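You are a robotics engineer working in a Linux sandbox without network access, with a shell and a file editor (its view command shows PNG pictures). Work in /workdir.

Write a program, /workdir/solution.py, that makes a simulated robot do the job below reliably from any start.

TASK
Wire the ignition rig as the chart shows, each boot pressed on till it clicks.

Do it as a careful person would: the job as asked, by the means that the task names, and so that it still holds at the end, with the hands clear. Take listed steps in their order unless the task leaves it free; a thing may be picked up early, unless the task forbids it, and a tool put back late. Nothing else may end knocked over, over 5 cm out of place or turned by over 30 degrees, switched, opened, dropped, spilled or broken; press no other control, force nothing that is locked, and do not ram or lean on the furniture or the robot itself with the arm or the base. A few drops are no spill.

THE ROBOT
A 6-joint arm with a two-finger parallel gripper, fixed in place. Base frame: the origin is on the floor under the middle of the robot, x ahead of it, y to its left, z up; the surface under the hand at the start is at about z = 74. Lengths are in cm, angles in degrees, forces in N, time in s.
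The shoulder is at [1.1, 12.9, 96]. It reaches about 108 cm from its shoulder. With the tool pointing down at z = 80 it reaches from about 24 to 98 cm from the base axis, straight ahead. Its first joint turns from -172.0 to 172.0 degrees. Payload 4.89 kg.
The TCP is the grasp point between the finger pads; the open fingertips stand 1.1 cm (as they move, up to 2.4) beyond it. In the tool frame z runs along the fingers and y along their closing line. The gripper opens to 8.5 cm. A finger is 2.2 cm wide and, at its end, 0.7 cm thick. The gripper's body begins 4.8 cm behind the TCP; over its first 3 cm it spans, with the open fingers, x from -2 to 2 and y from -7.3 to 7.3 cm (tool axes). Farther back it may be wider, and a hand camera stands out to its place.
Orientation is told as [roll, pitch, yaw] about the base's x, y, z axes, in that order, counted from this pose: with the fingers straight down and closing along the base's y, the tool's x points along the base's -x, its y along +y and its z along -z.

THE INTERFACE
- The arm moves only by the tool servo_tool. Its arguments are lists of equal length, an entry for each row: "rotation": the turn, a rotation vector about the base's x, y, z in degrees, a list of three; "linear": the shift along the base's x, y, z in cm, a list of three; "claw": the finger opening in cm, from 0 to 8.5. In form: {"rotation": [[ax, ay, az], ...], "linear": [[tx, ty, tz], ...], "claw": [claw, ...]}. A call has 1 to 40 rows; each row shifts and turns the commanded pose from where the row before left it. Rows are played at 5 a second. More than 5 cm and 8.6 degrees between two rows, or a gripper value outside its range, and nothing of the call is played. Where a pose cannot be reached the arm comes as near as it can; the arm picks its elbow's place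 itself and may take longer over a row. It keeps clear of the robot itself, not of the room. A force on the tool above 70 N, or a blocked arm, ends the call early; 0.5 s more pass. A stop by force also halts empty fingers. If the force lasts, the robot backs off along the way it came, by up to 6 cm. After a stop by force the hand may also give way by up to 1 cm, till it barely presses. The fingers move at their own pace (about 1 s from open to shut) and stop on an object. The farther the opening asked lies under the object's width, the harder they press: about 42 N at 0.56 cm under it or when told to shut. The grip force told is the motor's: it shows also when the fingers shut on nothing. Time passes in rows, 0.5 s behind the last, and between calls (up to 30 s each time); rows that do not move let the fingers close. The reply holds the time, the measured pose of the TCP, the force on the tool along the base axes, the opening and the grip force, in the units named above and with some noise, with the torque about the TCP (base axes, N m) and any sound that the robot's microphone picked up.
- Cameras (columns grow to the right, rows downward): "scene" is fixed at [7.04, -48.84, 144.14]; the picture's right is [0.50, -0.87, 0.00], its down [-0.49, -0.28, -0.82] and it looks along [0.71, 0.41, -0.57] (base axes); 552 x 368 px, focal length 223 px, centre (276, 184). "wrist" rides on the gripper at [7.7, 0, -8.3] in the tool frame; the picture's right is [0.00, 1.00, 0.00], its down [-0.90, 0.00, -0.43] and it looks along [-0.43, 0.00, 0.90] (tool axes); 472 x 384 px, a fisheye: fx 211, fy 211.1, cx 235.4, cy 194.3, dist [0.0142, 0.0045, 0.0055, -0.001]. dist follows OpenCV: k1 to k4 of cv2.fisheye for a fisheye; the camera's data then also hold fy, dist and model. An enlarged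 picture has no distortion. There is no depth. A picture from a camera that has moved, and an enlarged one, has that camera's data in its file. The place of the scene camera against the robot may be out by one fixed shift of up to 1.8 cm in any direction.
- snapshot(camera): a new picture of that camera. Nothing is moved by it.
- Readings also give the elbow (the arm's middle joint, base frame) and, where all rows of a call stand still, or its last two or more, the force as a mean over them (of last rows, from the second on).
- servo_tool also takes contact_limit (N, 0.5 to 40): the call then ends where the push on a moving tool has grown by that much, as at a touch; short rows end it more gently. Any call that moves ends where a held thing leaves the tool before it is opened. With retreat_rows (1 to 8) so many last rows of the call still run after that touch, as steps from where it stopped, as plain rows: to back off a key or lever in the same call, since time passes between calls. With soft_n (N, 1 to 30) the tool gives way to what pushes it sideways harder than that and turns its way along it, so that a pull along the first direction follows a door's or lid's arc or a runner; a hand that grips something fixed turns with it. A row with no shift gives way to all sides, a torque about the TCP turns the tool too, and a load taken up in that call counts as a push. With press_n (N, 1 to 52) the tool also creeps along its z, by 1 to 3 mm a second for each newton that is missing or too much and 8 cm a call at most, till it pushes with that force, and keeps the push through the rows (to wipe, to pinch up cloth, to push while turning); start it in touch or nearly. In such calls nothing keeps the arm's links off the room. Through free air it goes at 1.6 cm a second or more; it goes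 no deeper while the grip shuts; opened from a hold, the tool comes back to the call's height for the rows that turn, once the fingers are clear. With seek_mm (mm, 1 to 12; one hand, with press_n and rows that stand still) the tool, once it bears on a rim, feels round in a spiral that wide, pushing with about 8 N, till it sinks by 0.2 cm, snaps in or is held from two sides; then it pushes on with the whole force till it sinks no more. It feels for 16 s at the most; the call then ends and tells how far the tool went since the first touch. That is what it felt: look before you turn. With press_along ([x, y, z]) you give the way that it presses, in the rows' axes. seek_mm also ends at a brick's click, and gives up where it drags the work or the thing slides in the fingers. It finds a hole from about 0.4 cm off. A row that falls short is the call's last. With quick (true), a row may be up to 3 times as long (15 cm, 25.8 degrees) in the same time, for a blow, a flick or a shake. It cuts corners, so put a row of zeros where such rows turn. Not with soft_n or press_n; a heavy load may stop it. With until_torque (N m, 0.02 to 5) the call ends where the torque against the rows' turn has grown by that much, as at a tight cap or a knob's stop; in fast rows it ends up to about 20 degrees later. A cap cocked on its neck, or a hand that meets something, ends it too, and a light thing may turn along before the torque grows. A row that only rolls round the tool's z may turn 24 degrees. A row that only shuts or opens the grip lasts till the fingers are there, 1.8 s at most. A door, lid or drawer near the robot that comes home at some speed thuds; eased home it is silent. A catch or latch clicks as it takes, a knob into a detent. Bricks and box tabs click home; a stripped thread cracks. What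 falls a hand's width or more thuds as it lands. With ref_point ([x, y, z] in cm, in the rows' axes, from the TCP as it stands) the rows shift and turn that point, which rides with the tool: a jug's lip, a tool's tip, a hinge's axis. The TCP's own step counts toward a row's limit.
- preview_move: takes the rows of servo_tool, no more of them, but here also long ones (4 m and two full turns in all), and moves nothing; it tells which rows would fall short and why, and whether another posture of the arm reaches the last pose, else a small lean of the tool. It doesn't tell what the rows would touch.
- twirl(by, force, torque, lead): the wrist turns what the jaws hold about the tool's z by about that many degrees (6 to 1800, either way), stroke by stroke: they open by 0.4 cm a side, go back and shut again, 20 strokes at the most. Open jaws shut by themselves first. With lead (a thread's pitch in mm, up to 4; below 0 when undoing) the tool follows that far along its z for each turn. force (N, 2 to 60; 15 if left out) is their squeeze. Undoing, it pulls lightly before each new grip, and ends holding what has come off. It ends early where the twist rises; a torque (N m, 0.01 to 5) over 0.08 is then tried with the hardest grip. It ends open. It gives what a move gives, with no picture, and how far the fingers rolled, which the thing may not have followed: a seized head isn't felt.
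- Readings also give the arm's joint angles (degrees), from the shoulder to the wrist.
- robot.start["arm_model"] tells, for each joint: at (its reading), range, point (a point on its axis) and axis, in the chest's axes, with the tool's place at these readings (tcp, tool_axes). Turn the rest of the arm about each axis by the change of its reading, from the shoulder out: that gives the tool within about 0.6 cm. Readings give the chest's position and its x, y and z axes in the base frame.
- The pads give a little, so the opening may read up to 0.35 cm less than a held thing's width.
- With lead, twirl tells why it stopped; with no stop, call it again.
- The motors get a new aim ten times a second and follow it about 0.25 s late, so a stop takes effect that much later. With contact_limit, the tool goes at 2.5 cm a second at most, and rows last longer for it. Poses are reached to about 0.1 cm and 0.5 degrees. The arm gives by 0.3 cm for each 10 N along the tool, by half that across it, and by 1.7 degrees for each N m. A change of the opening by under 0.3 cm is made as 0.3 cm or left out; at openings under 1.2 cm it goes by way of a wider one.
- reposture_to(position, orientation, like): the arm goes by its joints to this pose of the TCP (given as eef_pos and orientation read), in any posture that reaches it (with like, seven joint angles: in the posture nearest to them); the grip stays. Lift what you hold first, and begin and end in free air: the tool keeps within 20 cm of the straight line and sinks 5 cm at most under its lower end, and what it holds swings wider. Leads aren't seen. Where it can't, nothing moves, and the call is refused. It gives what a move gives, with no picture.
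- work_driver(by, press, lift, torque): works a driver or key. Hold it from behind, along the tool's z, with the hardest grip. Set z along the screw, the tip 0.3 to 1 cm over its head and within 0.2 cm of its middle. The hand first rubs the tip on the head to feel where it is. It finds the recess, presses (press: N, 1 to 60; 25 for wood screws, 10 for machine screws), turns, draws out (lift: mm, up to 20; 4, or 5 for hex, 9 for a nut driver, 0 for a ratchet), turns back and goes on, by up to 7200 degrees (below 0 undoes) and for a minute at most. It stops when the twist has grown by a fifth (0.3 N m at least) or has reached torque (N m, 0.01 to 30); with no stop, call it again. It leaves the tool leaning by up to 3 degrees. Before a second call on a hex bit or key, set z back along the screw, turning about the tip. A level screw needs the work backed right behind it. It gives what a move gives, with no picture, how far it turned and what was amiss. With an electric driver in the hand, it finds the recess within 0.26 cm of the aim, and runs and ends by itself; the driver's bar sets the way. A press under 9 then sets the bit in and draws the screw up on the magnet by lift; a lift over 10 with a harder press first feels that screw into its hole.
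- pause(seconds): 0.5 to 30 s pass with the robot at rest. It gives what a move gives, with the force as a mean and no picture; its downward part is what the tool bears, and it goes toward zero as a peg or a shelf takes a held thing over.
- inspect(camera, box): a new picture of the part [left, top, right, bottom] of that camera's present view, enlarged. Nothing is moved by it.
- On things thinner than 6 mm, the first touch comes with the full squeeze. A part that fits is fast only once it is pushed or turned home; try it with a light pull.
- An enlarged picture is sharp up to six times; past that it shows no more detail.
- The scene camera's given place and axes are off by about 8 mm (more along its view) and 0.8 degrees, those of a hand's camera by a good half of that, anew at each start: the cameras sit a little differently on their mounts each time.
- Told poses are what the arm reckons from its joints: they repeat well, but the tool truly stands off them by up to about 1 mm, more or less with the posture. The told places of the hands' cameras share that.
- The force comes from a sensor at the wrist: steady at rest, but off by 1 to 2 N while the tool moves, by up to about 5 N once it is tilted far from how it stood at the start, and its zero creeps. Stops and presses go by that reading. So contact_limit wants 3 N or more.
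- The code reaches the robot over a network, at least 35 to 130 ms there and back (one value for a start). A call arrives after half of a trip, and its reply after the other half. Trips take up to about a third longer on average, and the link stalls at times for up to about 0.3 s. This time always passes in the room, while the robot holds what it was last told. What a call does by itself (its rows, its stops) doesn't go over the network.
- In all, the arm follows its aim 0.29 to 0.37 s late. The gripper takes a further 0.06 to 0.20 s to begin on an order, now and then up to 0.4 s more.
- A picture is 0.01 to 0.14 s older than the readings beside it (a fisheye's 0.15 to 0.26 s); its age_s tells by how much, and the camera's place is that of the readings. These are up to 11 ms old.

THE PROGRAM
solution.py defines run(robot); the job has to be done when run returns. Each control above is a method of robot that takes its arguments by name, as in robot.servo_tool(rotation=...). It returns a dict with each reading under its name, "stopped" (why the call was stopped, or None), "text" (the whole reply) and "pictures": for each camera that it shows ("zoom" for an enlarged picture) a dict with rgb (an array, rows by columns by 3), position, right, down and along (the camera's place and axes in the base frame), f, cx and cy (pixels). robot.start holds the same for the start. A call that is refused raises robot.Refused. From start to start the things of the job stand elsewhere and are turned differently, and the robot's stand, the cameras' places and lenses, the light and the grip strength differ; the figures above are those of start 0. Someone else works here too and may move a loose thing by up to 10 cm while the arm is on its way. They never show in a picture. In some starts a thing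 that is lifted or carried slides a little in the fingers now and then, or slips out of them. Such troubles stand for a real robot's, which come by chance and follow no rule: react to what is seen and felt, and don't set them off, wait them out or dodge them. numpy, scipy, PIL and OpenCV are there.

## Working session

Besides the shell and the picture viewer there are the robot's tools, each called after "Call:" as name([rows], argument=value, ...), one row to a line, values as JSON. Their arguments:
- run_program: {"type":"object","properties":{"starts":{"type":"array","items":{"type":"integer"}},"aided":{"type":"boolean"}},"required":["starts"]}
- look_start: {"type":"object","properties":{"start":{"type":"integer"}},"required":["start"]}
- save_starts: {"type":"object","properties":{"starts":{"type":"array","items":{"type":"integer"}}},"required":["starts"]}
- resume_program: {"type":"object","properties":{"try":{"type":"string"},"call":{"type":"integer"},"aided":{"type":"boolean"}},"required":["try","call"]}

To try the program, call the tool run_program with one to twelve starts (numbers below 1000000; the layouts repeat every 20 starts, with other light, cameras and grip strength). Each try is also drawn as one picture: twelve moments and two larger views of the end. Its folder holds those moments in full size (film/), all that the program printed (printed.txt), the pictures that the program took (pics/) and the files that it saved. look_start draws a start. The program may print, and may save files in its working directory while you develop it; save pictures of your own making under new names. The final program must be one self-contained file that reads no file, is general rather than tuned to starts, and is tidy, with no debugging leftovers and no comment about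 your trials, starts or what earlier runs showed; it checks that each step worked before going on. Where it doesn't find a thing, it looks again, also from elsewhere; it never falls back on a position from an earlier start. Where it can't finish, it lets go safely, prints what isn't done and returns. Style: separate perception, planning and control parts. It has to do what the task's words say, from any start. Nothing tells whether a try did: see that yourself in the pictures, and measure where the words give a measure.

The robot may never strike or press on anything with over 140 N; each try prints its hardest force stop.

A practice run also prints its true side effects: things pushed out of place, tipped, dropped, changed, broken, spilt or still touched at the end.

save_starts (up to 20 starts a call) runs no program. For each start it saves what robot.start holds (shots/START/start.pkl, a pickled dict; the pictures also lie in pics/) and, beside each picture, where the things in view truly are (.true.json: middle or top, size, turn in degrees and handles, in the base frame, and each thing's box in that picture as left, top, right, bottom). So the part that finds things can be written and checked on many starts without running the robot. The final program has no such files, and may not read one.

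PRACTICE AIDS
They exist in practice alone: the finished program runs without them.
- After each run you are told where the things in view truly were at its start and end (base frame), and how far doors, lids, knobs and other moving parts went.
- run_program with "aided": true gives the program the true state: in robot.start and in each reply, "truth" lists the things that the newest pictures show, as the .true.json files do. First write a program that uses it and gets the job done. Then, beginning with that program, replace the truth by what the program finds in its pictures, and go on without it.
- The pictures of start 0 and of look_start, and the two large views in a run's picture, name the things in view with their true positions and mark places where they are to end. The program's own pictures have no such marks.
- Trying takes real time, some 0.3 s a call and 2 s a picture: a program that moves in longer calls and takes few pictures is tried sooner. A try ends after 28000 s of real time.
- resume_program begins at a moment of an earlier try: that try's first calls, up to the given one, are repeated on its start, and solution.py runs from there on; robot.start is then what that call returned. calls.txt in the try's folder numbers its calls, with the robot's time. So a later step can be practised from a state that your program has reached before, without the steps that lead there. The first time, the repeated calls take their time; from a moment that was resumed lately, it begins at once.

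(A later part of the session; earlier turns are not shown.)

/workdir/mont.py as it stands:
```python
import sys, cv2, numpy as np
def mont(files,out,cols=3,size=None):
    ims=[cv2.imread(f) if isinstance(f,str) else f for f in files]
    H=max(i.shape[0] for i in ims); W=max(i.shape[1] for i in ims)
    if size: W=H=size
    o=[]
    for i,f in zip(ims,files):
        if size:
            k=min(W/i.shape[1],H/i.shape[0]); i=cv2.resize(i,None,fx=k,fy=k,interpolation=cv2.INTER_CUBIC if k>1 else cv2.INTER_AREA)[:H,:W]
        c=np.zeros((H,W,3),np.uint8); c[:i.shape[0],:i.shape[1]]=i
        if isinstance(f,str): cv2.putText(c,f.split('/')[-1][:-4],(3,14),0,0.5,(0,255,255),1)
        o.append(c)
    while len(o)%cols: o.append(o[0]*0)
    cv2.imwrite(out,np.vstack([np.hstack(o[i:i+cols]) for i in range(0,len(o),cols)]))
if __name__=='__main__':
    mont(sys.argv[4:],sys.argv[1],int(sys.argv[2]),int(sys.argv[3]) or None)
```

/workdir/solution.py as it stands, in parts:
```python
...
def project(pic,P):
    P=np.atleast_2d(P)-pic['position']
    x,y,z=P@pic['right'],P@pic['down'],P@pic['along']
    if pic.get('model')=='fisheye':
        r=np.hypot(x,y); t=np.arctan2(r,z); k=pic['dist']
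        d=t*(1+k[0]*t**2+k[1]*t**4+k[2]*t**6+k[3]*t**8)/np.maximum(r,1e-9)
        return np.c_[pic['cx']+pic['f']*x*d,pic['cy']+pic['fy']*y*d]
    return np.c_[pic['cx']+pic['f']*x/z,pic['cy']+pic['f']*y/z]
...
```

View /workdir/v/a.png

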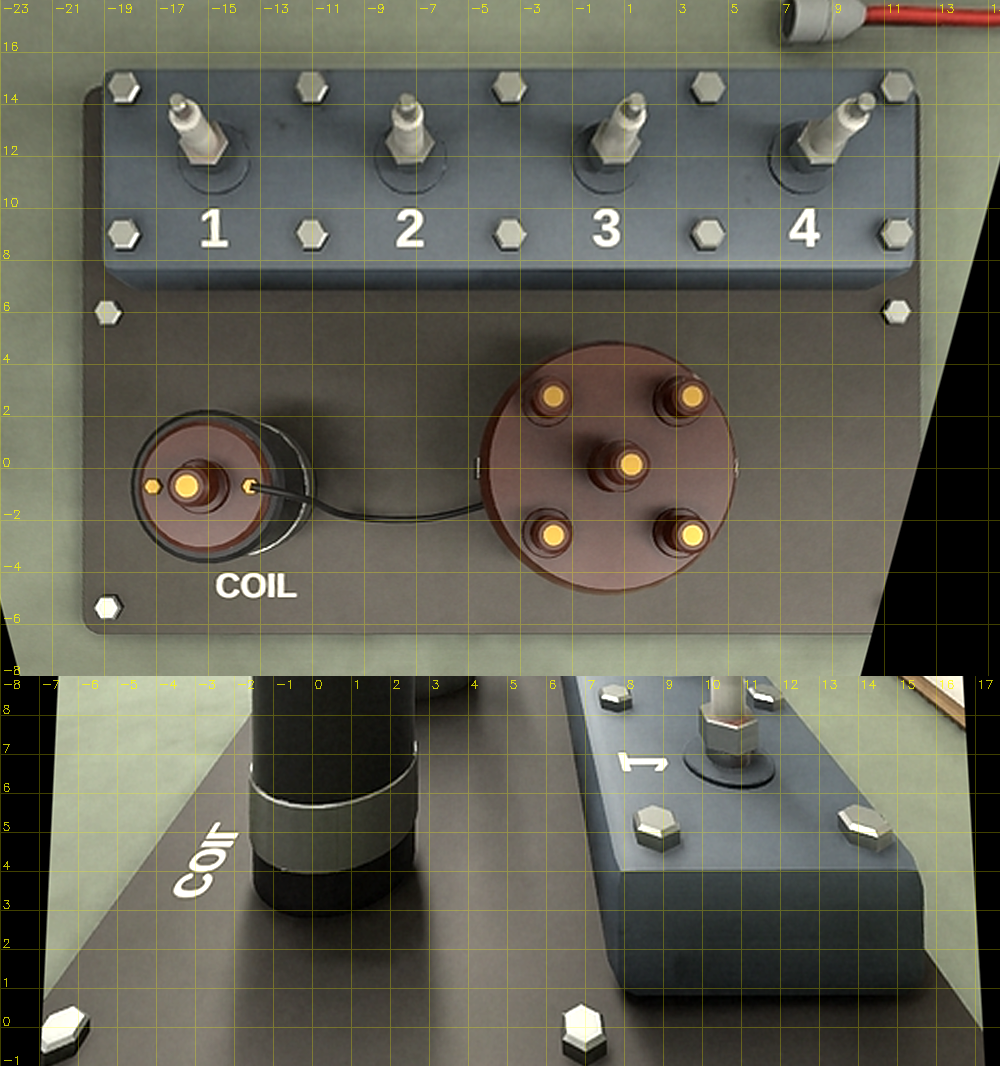

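```bash
cd /workdir
cat > src/a_geometry.py <<'EOF'
"""Wire the ignition rig as its chart shows, pressing each boot on till it clicks.

A lead is picked up by one boot with a slanted hand, turned upright and pressed
on.  It keeps its U shape, so its other boot then hangs beside the first; that
one is found, taken and pressed on in turn.

Lengths are in cm, angles in degrees, forces in N.
"""
from dataclasses import dataclass, replace
from functools import cached_property
from itertools import combinations

import cv2
import numpy as np
from scipy.optimize import least_squares, linear_sum_assignment
from scipy.spatial import cKDTree
from scipy.spatial.transform import Rotation

# =============================================================================
# Geometry and the shapes of the parts
# =============================================================================

UP = np.array([0.0, 0.0, 1.0])
TOOL_DOWN = np.diag([-1.0, 1.0, -1.0])
CAMERA_IN_TOOL = np.array([7.7, 0.0, -8.3])
TABLE_GUESS = 74.0
CABLE_RADIUS = 0.3
CABLE_LENGTH = 28.0


class Setback(Exception):
    """A step did not work; the job can go on after a new look."""


def unit(v):
    v = np.asarray(v, float)
    return v / np.maximum(np.linalg.norm(v, axis=-1, keepdims=True), 1e-9)


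def turn(vector):
    """Rotation matrix of a rotation vector."""
    return Rotation.from_rotvec(vector, degrees=True).as_matrix()


def turn_of(matrix):
    """Rotation vector of a rotation matrix."""
    return Rotation.from_matrix(matrix).as_rotvec(degrees=True)


def bearing(angle):
    """Level unit vector at this angle from the x axis."""
    return np.array([np.cos(np.radians(angle)), np.sin(np.radians(angle)), 0.0])


def angle_between(a, b):
    return np.degrees(np.arccos(np.clip(np.sum(unit(a) * unit(b), axis=-1), -1, 1)))


def across(axis):
    """Two unit vectors square to an axis and to each other."""
    first = unit(np.cross(axis, UP if abs(axis[2]) < 0.9 else [1.0, 0.0, 0.0]))
    return first, np.cross(axis, first)


def aligning(a, b):
    """The shortest rotation that takes direction a to direction b."""
    return turn(unit(np.cross(a, b)) * angle_between(a, b))


def segment_distance(points, a, b):
    share = np.clip((points - a) @ (b - a) / np.sum((b - a) ** 2), 0, 1)
    return np.linalg.norm(points - a - share[..., None] * (b - a), axis=-1)


@dataclass(frozen=True, eq=False)
class Pose:
    """A place and three axes (the columns of a rotation) in the base frame."""
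    at: np.ndarray
    axes: np.ndarray

    def to_world(self, points):
        return np.asarray(points) @ self.axes.T + self.at

    def to_local(self, points):
        return (np.asarray(points) - self.at) @ self.axes

    def shifted(self, by):
        return Pose(self.at + by, self.axes)

    def backed(self, distance):
        """This tool pose, drawn back along the fingers."""
        return self.shifted(-distance * self.axes[:, 2])


def tool_axes(heading, tilt):
    """Fingers leaning from straight down toward a heading, the camera trailing."""
    return turn(UP * heading) @ turn([0, -tilt, 0]) @ TOOL_DOWN


@dataclass(frozen=True)
class BootShape:
    """A cone from the cable to the shoulder, then a grooved tube to the mouth."""
    name: str
    neck: float
    radius: float
    shoulder: float
    groove: float
    length: float


SHORT = BootShape("short", neck=0.42, radius=0.9, shoulder=1.0, groove=1.9, length=3.2)
LONG = BootShape("long", neck=0.42, radius=0.8, shoulder=1.0, groove=2.0, length=4.2)


@dataclass(frozen=True, eq=False)
class Boot:
    """The cable enters at `tip`; `axis` points from there to the mouth."""
    shape: BootShape
    colour: str
    tip: np.ndarray
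    axis: np.ndarray
    support: float = 0.0

    @property
    def mouth(self):
        return self.tip + self.axis * self.shape.length

    @property
    def middle(self):
        return self.tip + self.axis * self.shape.length / 2

    def to_world(self, pose):
        return replace(self, tip=pose.to_world(self.tip), axis=pose.axes @ self.axis)

    def to_local(self, pose):
        return replace(self, tip=pose.to_local(self.tip), axis=self.axis @ pose.axes)

    def distance(self, points):
        """About how far points lie outside the boot."""
        along = (points - self.tip) @ self.axis
        off = np.linalg.norm(points - self.tip - along[..., None] * self.axis, axis=-1)
        radius = np.interp(along, [0, self.shape.shoulder], [self.shape.neck, self.shape.radius])
        return outside(off - radius, np.abs(along - self.shape.length / 2) - self.shape.length / 2)


def outside(*excess):
    """Signed distance from a box or cylinder, given the excess over each extent."""
    excess = np.stack(excess, axis=-1)
    return np.linalg.norm(np.maximum(excess, 0), axis=-1) + np.minimum(excess.max(axis=-1), 0)


@dataclass(frozen=True, eq=False)
class Terminal:
    """An upright post that takes a boot; `depth` is how far a boot goes on."""
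    name: str
    shape: BootShape
    top: np.ndarray
    depth: float

    @property
    def seat(self):
        return self.top - UP * self.depth

    def seated_boot(self, colour):
        return Boot(self.shape, colour, self.seat + UP * self.shape.length, -UP)


class Rig:
    """The rig.  Its frame stands on the table under the cap: x to the chart, y left."""

    TOWERS = {"rear left tower": (2.333, 2.333, 8.34), "rear right tower": (2.333, -2.333, 8.34),
              "front left tower": (-2.333, 2.333, 8.34), "front right tower": (-2.333, -2.333, 8.34),
              "centre tower": (0.0, 0.0, 9.54), "coil": (-0.7, 13.85, 10.9)}
    PLUGS = {f"plug {n + 1}": (11.85, 14.75 - 7.5 * n, 9.0) for n in range(4)}
    PLATE = ((-7.0, -14.5, 0.0), (16.5, 21.5, 0.85))
    HEAD = ((7.7, -12.0, 0.0), (15.4, 19.0, 4.2))
    BOLTS = ([(x, y, 1.35) for x in (-5.8, 6.6) for y in (-13.2, 20.2)]
             + [(x, y, 4.75) for x in (9.0, 14.5) for y in (-11.2, -4.0, 3.5, 11.0, 18.2)])
    CAP_RADIUS, CAP_TOP, COIL_RADIUS, COIL_TOP = 4.5, 6.6, 2.6, 9.2
    CHART_FOOT, CHART_LEAN, CHART_SIZE = (25.7, 3.6, 0.0), 30.0, (41.5, 30.5)

    def __init__(self, origin, yaw):
        self.yaw = yaw
        self.frame = Pose(np.asarray(origin, float), turn(UP * yaw))
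        self.table = self.frame.at[2]
        self.terminals = {name: Terminal(name, SHORT, self.frame.to_world(top), 1.4)
                          for name, top in self.TOWERS.items()}
        self.terminals.update({name: Terminal(name, LONG, self.frame.to_world(top), 3.0)
                               for name, top in self.PLUGS.items()})
        self.posts = np.array(
            [(0, 0, self.CAP_TOP, self.CAP_RADIUS), (-0.7, 13.85, self.COIL_TOP, self.COIL_RADIUS)]
            + [(x, y, z, 0.65) for x, y, z in self.TOWERS.values()]
            + [(x, y, z - 1.45, 0.9) for x, y, z in self.TOWERS.values()]
            + [(x, y, z, 0.55) for x, y, z in self.PLUGS.values()]
            + [(x, y, z - 3.1, 0.95) for x, y, z in self.PLUGS.values()]
            + [(x, y, z, 0.6) for x, y, z in self.BOLTS])
        right, up = np.array([0.0, -1.0, 0.0]), turn([0, self.CHART_LEAN, 0]) @ UP
        self.chart = Pose(self.frame.to_world(self.CHART_FOOT),
                          self.frame.axes @ np.column_stack([right, up, np.cross(right, up)]))

    def distance(self, points):
        """How far points lie from the rig and the chart."""
        local = self.frame.to_local(points)
        gaps = [outside(*np.moveaxis(np.maximum(low - local, local - high), -1, 0))
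                for low, high in (self.PLATE, self.HEAD)]
        off = np.linalg.norm(local[..., None, :2] - self.posts[:, :2], axis=-1) - self.posts[:, 3]
        gaps.append(outside(off, local[..., None, 2] - self.posts[:, 2]).min(axis=-1))
        x, y, z = np.moveaxis(self.chart.to_local(points), -1, 0)
        width, height = self.CHART_SIZE
        gaps.append(outside(np.abs(x) - width / 2 - 1, y - height - 1, z - 1, -z - 14))
        return np.min(gaps, axis=0)
EOF
cat > src/b_perception.py <<'EOF'


# =============================================================================
# Perception
# =============================================================================

class View:
    """A picture with its camera; `mount` corrects the camera's told shift and turn."""

    def __init__(self, picture, mount):
        self.picture = picture
        self.rgb = picture["rgb"]
        told = np.column_stack([picture[key] for key in ("right", "down", "along")])
        self.camera = Pose(picture["position"] + told @ mount[:3], told @ turn(mount[3:]))
        self.centre = np.array([picture["cx"], picture["cy"]]) - 0.5
        self.focal = np.array([picture["f"], picture.get("fy", picture["f"])])
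        self.fisheye = picture["dist"] if picture.get("model") == "fisheye" else None

    def _stretch(self, angle):
        return 1 + sum(k * angle ** (2 * n + 2) for n, k in enumerate(self.fisheye))

    def project(self, points):
        local = self.camera.to_local(points)
        if self.fisheye is None:
            return self.centre + self.focal * local[..., :2] / np.maximum(local[..., 2:], 1e-3)
        off = np.maximum(np.linalg.norm(local[..., :2], axis=-1, keepdims=True), 1e-9)
        angle = np.arctan2(off, local[..., 2:])
        return self.centre + self.focal * local[..., :2] / off * angle * self._stretch(angle)

    def rays(self, pixels):
        flat = (np.asarray(pixels, float) - self.centre) / self.focal
        off = np.maximum(np.linalg.norm(flat, axis=-1, keepdims=True), 1e-9)
        angle = np.arctan(off)
        if self.fisheye is not None:
            for _ in range(6):
                angle = off / self._stretch(angle)
        return np.concatenate([flat / off * np.sin(angle), np.cos(angle)], axis=-1) @ self.camera.axes.T

    def scale(self, point):
        """Pixels to the cm at a point."""
        return self.focal[0] / max(self.camera.to_local(point)[2], 1.0)

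    def shows(self, pixels, border=2):
        size = np.array(self.rgb.shape[1::-1])
        return np.all((pixels >= border) & (pixels <= size - 1 - border), axis=-1)

    def sample(self, image, pixels):
        """Values of one of this view's images at pixels; zero outside."""
        flat = np.clip(pixels.reshape(-1, 2), -9, 9999).astype(np.float32)
        rows = np.pad(flat, ((0, -len(flat) % 1024), (0, 0))).reshape(-1, 1024, 2)
        values = cv2.remap(image, rows, None, cv2.INTER_LINEAR)
        return values.reshape(-1, *image.shape[2:])[:len(flat)].reshape(pixels.shape[:-1] + image.shape[2:])

    @cached_property
    def smooth(self):
        return cv2.GaussianBlur(self.rgb.astype(np.float32), (0, 0), 0.8) + 4

    @cached_property
    def tones(self):
        """The picture on a scale on which dark edges count nearly as much as bright ones."""
        return np.sqrt(self.smooth) * 8

    @cached_property
    def tints(self):
        """How red and how blue each pixel is, whatever its brightness."""
        red, green, blue = np.moveaxis(np.log(self.smooth), -1, 0)
        return {"red": red - green, "blue": blue - red}

    @cached_property
    def cables(self):
        """For each cable colour, how surely each pixel shows such a cable (0 to 1)."""
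        red, green, blue = np.moveaxis(self.smooth, -1, 0)
        return {"red": np.clip((self.tints["red"] - 0.55) / 0.3, 0, 1) * np.clip((red - green - 15) / 20, 0, 1),
                "blue": np.clip((self.tints["blue"] - 0.4) / 0.3, 0, 1) * np.clip((blue - red - 10) / 15, 0, 1)}


def disc_kernel(radius):
    n = int(radius)
    kernel = (np.hypot(*np.mgrid[-n:n + 1, -n:n + 1]) <= radius).astype(np.float32)
    return kernel / kernel.sum()


def grid(xs, ys, z):
    return np.stack(np.broadcast_arrays(xs[:, None], ys[None, :], z), axis=-1).astype(float)


# ---- The rig ----------------------------------------------------------------

def sight_rig(view):
    """The rig's rough place, from the red-brown cap and coil top; None if unseen."""
    step = 0.5
    points = grid(np.arange(20, 110, step), np.arange(-65, 65, step), TABLE_GUESS + 7.5)
    pixels = view.project(points)
    green, tint = view.sample(view.smooth[..., 1].copy(), pixels), view.sample(view.tints["red"], pixels)
    lit = green > 25
    brown = np.clip(tint - np.median(tint[lit]), 0, 0.3) * (green < 0.9 * np.median(green[lit]))
    caps = cv2.filter2D(brown, -1, disc_kernel(4.0 / step))
    cap = points.reshape(-1, 3)[caps.argmax()]
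    coil_in_rig = np.array(Rig.TOWERS["coil"][:2])
    ring = np.abs(np.linalg.norm(points - cap, axis=-1) - np.linalg.norm(coil_in_rig)) < 1.5
    coils = cv2.filter2D(brown, -1, disc_kernel(2.0 / step)) * ring
    if min(caps.max(), coils.max()) < 0.15:
        return None
    dx, dy, _ = points.reshape(-1, 3)[coils.argmax()] - cap
    yaw = np.degrees(np.arctan2(dy, dx) - np.arctan2(*coil_in_rig[::-1]))
    return Rig([cap[0], cap[1], TABLE_GUESS], yaw)


def brass_discs(view, scale):
    """Pixel middles of the yellow spots that are as large as a tower's brass top."""
    radius = 0.37 * scale
    yellow = view.smooth[..., 1] - view.smooth[..., 2]
    spots = cv2.GaussianBlur(yellow, (0, 0), 0.5 * radius) - cv2.GaussianBlur(yellow, (0, 0), 1.5 * radius)
    peaks = (spots >= cv2.dilate(spots, np.ones((int(3 * radius) | 1,) * 2))) & (spots > 0.3 * spots.max())
    n = int(2 * radius) + 1
    offsets = np.stack(np.mgrid[-n:n + 1, -n:n + 1][::-1], axis=-1).astype(float)
    off = np.linalg.norm(offsets, axis=-1) / radius
    discs = []
    for middle in np.argwhere(peaks)[:, ::-1].astype(float):
        if not view.shows(middle, n):
            continue
        for _ in range(4):
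            patch = view.sample(yellow, middle + offsets)
            low, high = np.median(patch[(off > 1.25) & (off < 1.6)]), np.median(patch[off < 0.5])
            weight = np.clip(2 * (patch - low) / max(high - low, 1.0) - 0.5, 1e-6, 1) * (off < 1.4)
            middle = middle + np.tensordot(weight, offsets, 2) / weight.sum()
        if high - low > 12 and 0.5 < weight.sum() / (np.pi * radius ** 2) < 1.5:
            discs.append(middle)
    return np.array(discs).reshape(-1, 2)


def match_discs(view, rig, discs):
    """Pairs (tower number, pixel), by the shift that lays most towers on discs."""
    tops = rig.frame.to_world(list(Rig.TOWERS.values()))
    expected, scale = view.project(tops), view.scale(tops[4])
    slack = scale * (0.35 + 0.15 * np.linalg.norm(tops - tops[4], axis=1))
    best, least = [], np.inf
    for shift in (discs[:, None] - expected[None, :5]).reshape(-1, 2):
        gaps = np.linalg.norm(expected[:, None] + shift - discs[None], axis=-1)
        cost = np.minimum(gaps.min(axis=1) / slack, 1).sum()
        if cost < least and np.linalg.norm(shift) < 5 * scale:
            least = cost
            best = [(n, discs[row.argmin()]) for n, row in enumerate(gaps) if row.min() < slack[n]]
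    return best if len(best) >= 4 else []


def calibrate(pictures, rig):
    """The rig's exact place and the camera's mount error, or None if the views disagree."""
    towers = np.array(list(Rig.TOWERS.values()))
    state = np.r_[np.zeros(6), rig.frame.at, rig.yaw]
    views = [View(picture, state[:6]) for picture in pictures]
    scales = [view.scale(rig.frame.to_world(towers[4])) for view in views]
    spots = [brass_discs(view, scale) for view, scale in zip(views, scales)]

    def errors(x):
        tops = towers @ turn(UP * x[9]).T + x[6:9]
        misses = [(View(picture, x[:6]).project(tops)[[n for n, _ in pairs]] - [at for _, at in pairs]) / scale
                  for picture, pairs, scale in zip(pictures, matches, scales) if pairs]
        return np.concatenate([miss.ravel() for miss in misses] + [0.02 * x[:6]])

    for _ in range(2):
        matches = [match_discs(View(picture, state[:6]), rig, discs) for picture, discs in zip(pictures, spots)]
        if sum(len(pairs) == len(towers) for pairs in matches) < 3:
            return None
        fit = least_squares(errors, state, loss="soft_l1", f_scale=0.02)
        state = fit.x
        rig = Rig(state[6:9], state[9])
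    return (rig, state[:6]) if np.percentile(np.abs(fit.fun), 85) < 0.05 else None


# ---- Cables -----------------------------------------------------------------

def cable_ends(view, colour, scale):
    """Pixels at which a cable of this colour stops."""
    shrink = min(1.0, 6 / (2 * CABLE_RADIUS * scale))
    mask = cv2.resize(view.cables[colour], None, fx=shrink, fy=shrink, interpolation=cv2.INTER_AREA)
    width = 2 * CABLE_RADIUS * scale * shrink
    n = int(2 * width) + 1
    v, u = np.mgrid[-n:n + 1, -n:n + 1]
    ends = np.zeros_like(mask)
    for angle in np.radians(np.arange(0, 360, 15)):
        along, side = u * np.cos(angle) + v * np.sin(angle), v * np.cos(angle) - u * np.sin(angle)
        bar = np.clip(0.3 * width + 0.5 - np.abs(side), 0, 1)
        behind, ahead = bar * ((along < 0) & (along > -2 * width)), bar * ((along > 0) & (along < 1.5 * width))
        kernel = behind / behind.sum() - ahead / ahead.sum()
        ends = np.maximum(ends, cv2.filter2D(mask, -1, kernel.astype(np.float32)))
    peaks = (ends >= cv2.dilate(ends, np.ones((int(width) | 1,) * 2))) & (ends > 0.62)
    return (np.argwhere(peaks)[:, ::-1] + 0.5) / shrink - 0.5


def crossing(view_a, pixels_a, view_b, pixels_b, slack):
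    """Points at which rays of one view pass rays of another within `slack`."""
    a, b = view_a.rays(pixels_a)[:, None], view_b.rays(pixels_b)[None]
    base, cosine = view_b.camera.at - view_a.camera.at, np.sum(a * b, axis=-1)
    along_a = (a @ base - cosine * (b @ base)) / np.maximum(1 - cosine ** 2, 1e-6)
    along_b = along_a * cosine - b @ base
    on_a, on_b = view_a.camera.at + along_a[..., None] * a, view_b.camera.at + along_b[..., None] * b
    return ((on_a + on_b) / 2)[np.linalg.norm(on_a - on_b, axis=-1) < slack]


def cable_cloud(views, colour, low, high):
    """Points between two heights that all the views, at least three, show as cable."""
    clouds = []
    for view in views[:2]:
        mask = (view.cables[colour] > 0.5).astype(np.uint8)
        depth = cv2.distanceTransform(mask, cv2.DIST_L2, 3)
        spine = np.argwhere((depth > 1.5) & (depth >= cv2.dilate(depth, np.ones((3, 3))) - 0.5))[:, ::-1]
        rays = view.rays(spine[::3])
        rays = rays[rays[:, 2] < -0.2]
        if not len(rays):
            continue
        heights = np.arange(low, high, 0.15) - view.camera.at[2]
        points = view.camera.at + rays[:, None] * (heights / rays[:, 2:])[..., None]
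        votes, seen = 0, 0
        for other in views:
            pixels = other.project(points)
            votes = votes + other.sample(cv2.GaussianBlur(other.cables[colour], (0, 0), 2), pixels)
            seen = seen + other.shows(pixels)
        merit = np.where(seen >= 3, votes / np.maximum(seen, 1), 0)
        best = merit.max(axis=1, keepdims=True)
        near = (merit > best - 0.05) & (np.abs(np.arange(len(heights)) - merit.argmax(axis=1)[:, None]) < 6)
        clouds.append(((points * near[..., None]).sum(axis=1) / near.sum(axis=1)[:, None])[best[:, 0] > 0.82])
    cloud = np.concatenate(clouds + [np.zeros((0, 3))])
    cloud = cloud[np.unique(np.round(cloud / 0.3), axis=0, return_index=True)[1]]
    return cloud[cKDTree(cloud).query_ball_point(cloud, 0.9, return_length=True) >= 4]


# ---- Boots ------------------------------------------------------------------

def outline(boot, eye, count=7):
    """Points on the boot's visible edges with their tangents, in the boot's own terms.

    A point is (distance from the tip, radius, angle from the side that faces
    the eye); the last column tells whether its edge runs round the boot.
    """
    shape = boot.shape
    to_eye = eye - boot.middle
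    ahead = to_eye @ boot.axis
    aside = max(np.linalg.norm(to_eye - ahead * boot.axis), 1e-3)
    flare = (shape.radius - shape.neck) / shape.shoulder
    rows = []

    def flanks(first, last, start_radius, slope, n):
        for along in np.linspace(first, last, n):
            radius = start_radius + slope * along
            cosine = (radius + slope * (ahead + shape.length / 2 - along)) / aside
            if abs(cosine) < 0.9:
                rows.extend((along, radius, side * np.arccos(cosine), slope, 0) for side in (-1, 1))

    def ring(along, radius, first, last, n):
        rows.extend((along, radius, angle, 0, 1) for angle in np.radians(np.linspace(first, last, n)))

    flanks(shape.shoulder + 0.15, shape.length - 0.15, shape.radius, 0, count)
    flanks(0.15, shape.shoulder - 0.15, shape.neck, flare, count // 2)
    flanks(-1.0, -0.3 - max(0.0, ahead / aside) * shape.radius * 0.5, CABLE_RADIUS, 0, count // 2)
    ring(shape.length, shape.radius, -65, 65, count)
    if ahead > 0.3 * aside:
        ring(shape.length, shape.radius, 115, 245, count)
    if ahead < 0.3 * aside:
        ring(0, CABLE_RADIUS, -45, 45, 3)
    if -ahead * flare > 1.3 * aside:
        ring(shape.shoulder, shape.radius, 100, 150, count // 2)
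        ring(shape.shoulder, shape.radius, 210, 260, count // 2)
    return np.array(rows)


def outline_points(boot, eye, rows):
    """The places and tangents in space of the rows of an outline."""
    along, radius, angle, slope, is_ring = (column[:, None] for column in rows.T)
    side = unit(np.cross(boot.axis, eye - boot.middle))
    front = np.cross(side, boot.axis)
    outward = front * np.cos(angle) + side * np.sin(angle)
    tangents = np.where(is_ring, np.cross(boot.axis, outward), boot.axis + slope * outward)
    return boot.tip + along * boot.axis + radius * outward, tangents


def edges_near(view, boot, rows, reach):
    """For each outline point: the best edge pixel within `reach`, the normal and the edge's strength."""
    points, tangents = outline_points(boot, view.camera.at, rows)
    pixels, scale = view.project(points), view.scale(boot.middle)
    along = unit(view.project(points + 0.02 * tangents) - pixels)
    normals = along[:, ::-1] * [1, -1]
    span = max(2.0, reach * scale)
    steps = np.arange(-np.ceil(span) - 2, np.ceil(span) + 2.1, 0.5)
    spread = np.linspace(-1, 1, 3) * max(1.5, 0.06 * scale)
    lines = (pixels[:, None, None] + steps[:, None, None] * normals[:, None, None]
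             + spread[:, None] * along[:, None, None])
    tones = view.sample(view.tones, lines).mean(axis=2)
    slopes = np.linalg.norm(tones[:, 4:] - tones[:, :-4], axis=-1) / 2
    steps = steps[2:-2]
    inner = slopes[:, 1:-1]
    crests = (inner >= slopes[:, :-2]) & (inner >= slopes[:, 2:])
    merit = np.sqrt(inner) * crests * np.exp(-0.5 * (steps[1:-1] / span) ** 2)
    best, each = merit.argmax(axis=1) + 1, np.arange(len(rows))
    before, peak, after = slopes[each, best - 1], slopes[each, best], slopes[each, best + 1]
    offset = steps[best] + 0.25 * np.clip((after - before) / np.maximum(2 * peak - before - after, 1e-6), -1, 1)
    seen = view.shows(lines[:, [0, -1], 1]).all(axis=1)
    strength = np.clip(peak / 2.0 - 0.3, 0, 1) * (merit.max(axis=1) > 0)
    return pixels + offset[:, None] * normals, normals, np.where(seen, strength, np.nan)


def nudged(boot, change):
    """The boot shifted by change[:3] and swung about its middle by change[3:] (cm at its ends)."""
    axis = unit(boot.axis + change[3:] @ np.array(across(boot.axis)) / (boot.shape.length / 2))
    return replace(boot, tip=boot.middle + change[:3] - axis * boot.shape.length / 2, axis=axis)


def fit_boot(views, boot, reaches=(0.35, 0.25, 0.15, 0.1, 0.06, 0.06), leash=None):
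    """The boot moved so that its outline lies on edges in the views.

    `leash(boot)` gives further errors that are to stay small, for what a
    single view leaves open.  The result's support is the share of its outline
    that lies on an edge.
    """
    for reach in reaches:
        found = []
        for view in views:
            rows = outline(boot, view.camera.at)
            found.append((view, rows, *edges_near(view, boot, rows, reach)))

        def misses(trial):
            return np.concatenate([
                np.sum((view.project(outline_points(trial, view.camera.at, rows)[0]) - edges) * normals, axis=1)
                / view.scale(boot.middle) for view, rows, edges, normals, _ in found])

        def errors(change):
            trial = nudged(boot, change)
            return np.r_[misses(trial), leash(trial) if leash else []]

        strength = np.concatenate([row[-1] for row in found])
        start = errors(np.zeros(5))
        slopes = np.column_stack([(errors(1e-3 * step) - start) / 1e-3 for step in np.eye(5)])
        change, weights = np.zeros(5), np.ones(len(start))
        for _ in range(6):
            left = (start + slopes @ change)[:len(strength)]
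            weights[:len(strength)] = np.nan_to_num(strength) / (1 + (left / (0.3 * reach)) ** 2)
            weighted = slopes.T * weights
            change = -np.linalg.solve(weighted @ slopes + 0.02 * np.eye(5), weighted @ start)
        boot = nudged(boot, change)
    slack = max(0.035, 1.0 / np.mean([view.scale(boot.middle) for view in views]))
    on_edge = strength * (np.abs(misses(boot)) < slack)
    return replace(boot, support=float(np.nansum(on_edge) / max(np.isfinite(strength).sum(), 0.6 * len(strength))))


def cable_behind(views, colour, tip, axes):
    """For each axis, how well the views show cable behind the tip and none ahead of it."""
    merit, seen = 0.0, 0
    for view in views:
        if view.shows(view.project(tip)):
            soft = cv2.GaussianBlur(view.cables[colour], (0, 0), 0.12 * view.scale(tip))
            line = view.sample(soft, view.project(tip + axes[:, None] * np.array(
                [-1.8, -1.4, -1.0, -0.6, 1.0, 1.6, 2.2])[:, None]))
            merit, seen = merit + line[:, :4].mean(axis=1) - line[:, 4:].mean(axis=1), seen + 1
    return merit / max(seen, 2) * np.ones(len(axes))


def directions(count):
    """Unit vectors spread evenly over the sphere."""
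    n = np.arange(count) + 0.5
    z, angle = 1 - 2 * n / count, np.pi * (1 + 5 ** 0.5) * n
    return np.column_stack([np.sqrt(1 - z * z) * np.cos(angle), np.sqrt(1 - z * z) * np.sin(angle), z])


def boots_at(views, colour, tip):
    """The boots of each shape that fit best on a cable's end."""
    axes = directions(1500)
    merit = cable_behind(views, colour, tip, axes)
    if merit.max() < 0.5:
        return []
    good = merit > merit.max() - 0.04
    axis = unit(axes[good].mean(axis=0))
    shapes = (SHORT, LONG) if colour == "red" else (SHORT,)
    return [fit_boot(views, Boot(shape, colour, tip, axis)) for shape in shapes]


def find_boots(views, centre, radius, rig, colours=("red", "blue")):
    """All boots that the views show within a radius of a point."""
    fits = []
    for colour in colours:
        ends = [(view, cable_ends(view, colour, view.scale(centre))) for view in views]
        tips = np.concatenate([crossing(*a, *b, 0.3) for a, b in combinations(ends, 2)])
        tips = tips[(np.linalg.norm(tips - centre, axis=1) < radius) & (tips[:, 2] > rig.table)]
        tips = tips[rig.distance(tips) > -0.7]
        while len(tips):
            near = np.linalg.norm(tips[:, None] - tips[None], axis=-1) < 0.45
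            group = near[near.sum(axis=1).argmax()]
            fits += boots_at(views, colour, tips[group].mean(axis=0))
            tips = tips[~group]
    boots = []
    for boot in sorted(fits, key=lambda fit: -fit.support):
        real = boot.support > 0.5 and cable_behind(views, boot.colour, boot.tip, boot.axis[None])[0] > 0.4
        if real and all(other.distance(boot.middle) > 0.2 for other in boots):
            boots.append(boot)
    return boots
EOF
cat > build.sh <<'EOF'
#!/bin/bash
cd /workdir; cat src/[a-z]_*.py > solution.py; cp solution.py core.py
if [ -n "$1" ]; then cat "$1" >> solution.py; fi
python3 -c "import solution"
EOF
chmod +x build.sh; ./build.sh
cat > t4.py <<'EOF'
from core import *
import pickle,time
for s in [1,2,3,8,10,14,18,19,5,6]:
    L=lambda n: pickle.load(open(f'runs/007_start{s}/{n}.pkl','rb'))[0]
    t=time.time(); rig=sight_rig(View(L('ov'),np.zeros(6)))
    r=calibrate([L(f'z{i}') for i in range(4)],rig)
    print(s,rig.frame.at,round(rig.yaw,1),r and (r[0].frame.at.round(2),round(r[0].yaw,2),r[1].round(2)),round(time.time()-t,2))
EOF
python3 t4.py
```

```text
1 [65.5 -9.  74. ] -6.8 None 0.08
2 [65.  -4.5 74. ] -6.7 None 0.07
3 [ 58.  -22.5  74. ] 1.5 None 0.11
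8 [70.5 -3.5 74. ] -6.8 None 0.06
10 [61. -4. 74.] -2.9 (array([61.72, -3.44, 74.04]), np.float64(0.35), array([ 0.13, -0.12,  0.07, -0.53, -0.34, -0.73])) 0.1
14 [ 61.5 -17.5  74. ] -2.9 None 0.07
18 [57.5 -8.5 74. ] 3.0 None 0.07
19 [61. -9. 74.] -2.9 (array([61.58, -8.48, 74.  ]), np.float64(0.52), array([ 0.44, -0.38,  0.5 , -0.57, -0.56, -0.09])) 0.09
5 [ 57. -17.  74.] 1.5 (array([ 56.63, -18.52,  74.04]), np.float64(0.02), array([-0.36,  0.13, -0.  ,  0.08, -0.26, -0.22])) 0.1
6 [70.5 -8.5 74. ] -8.8 None 0.07
```

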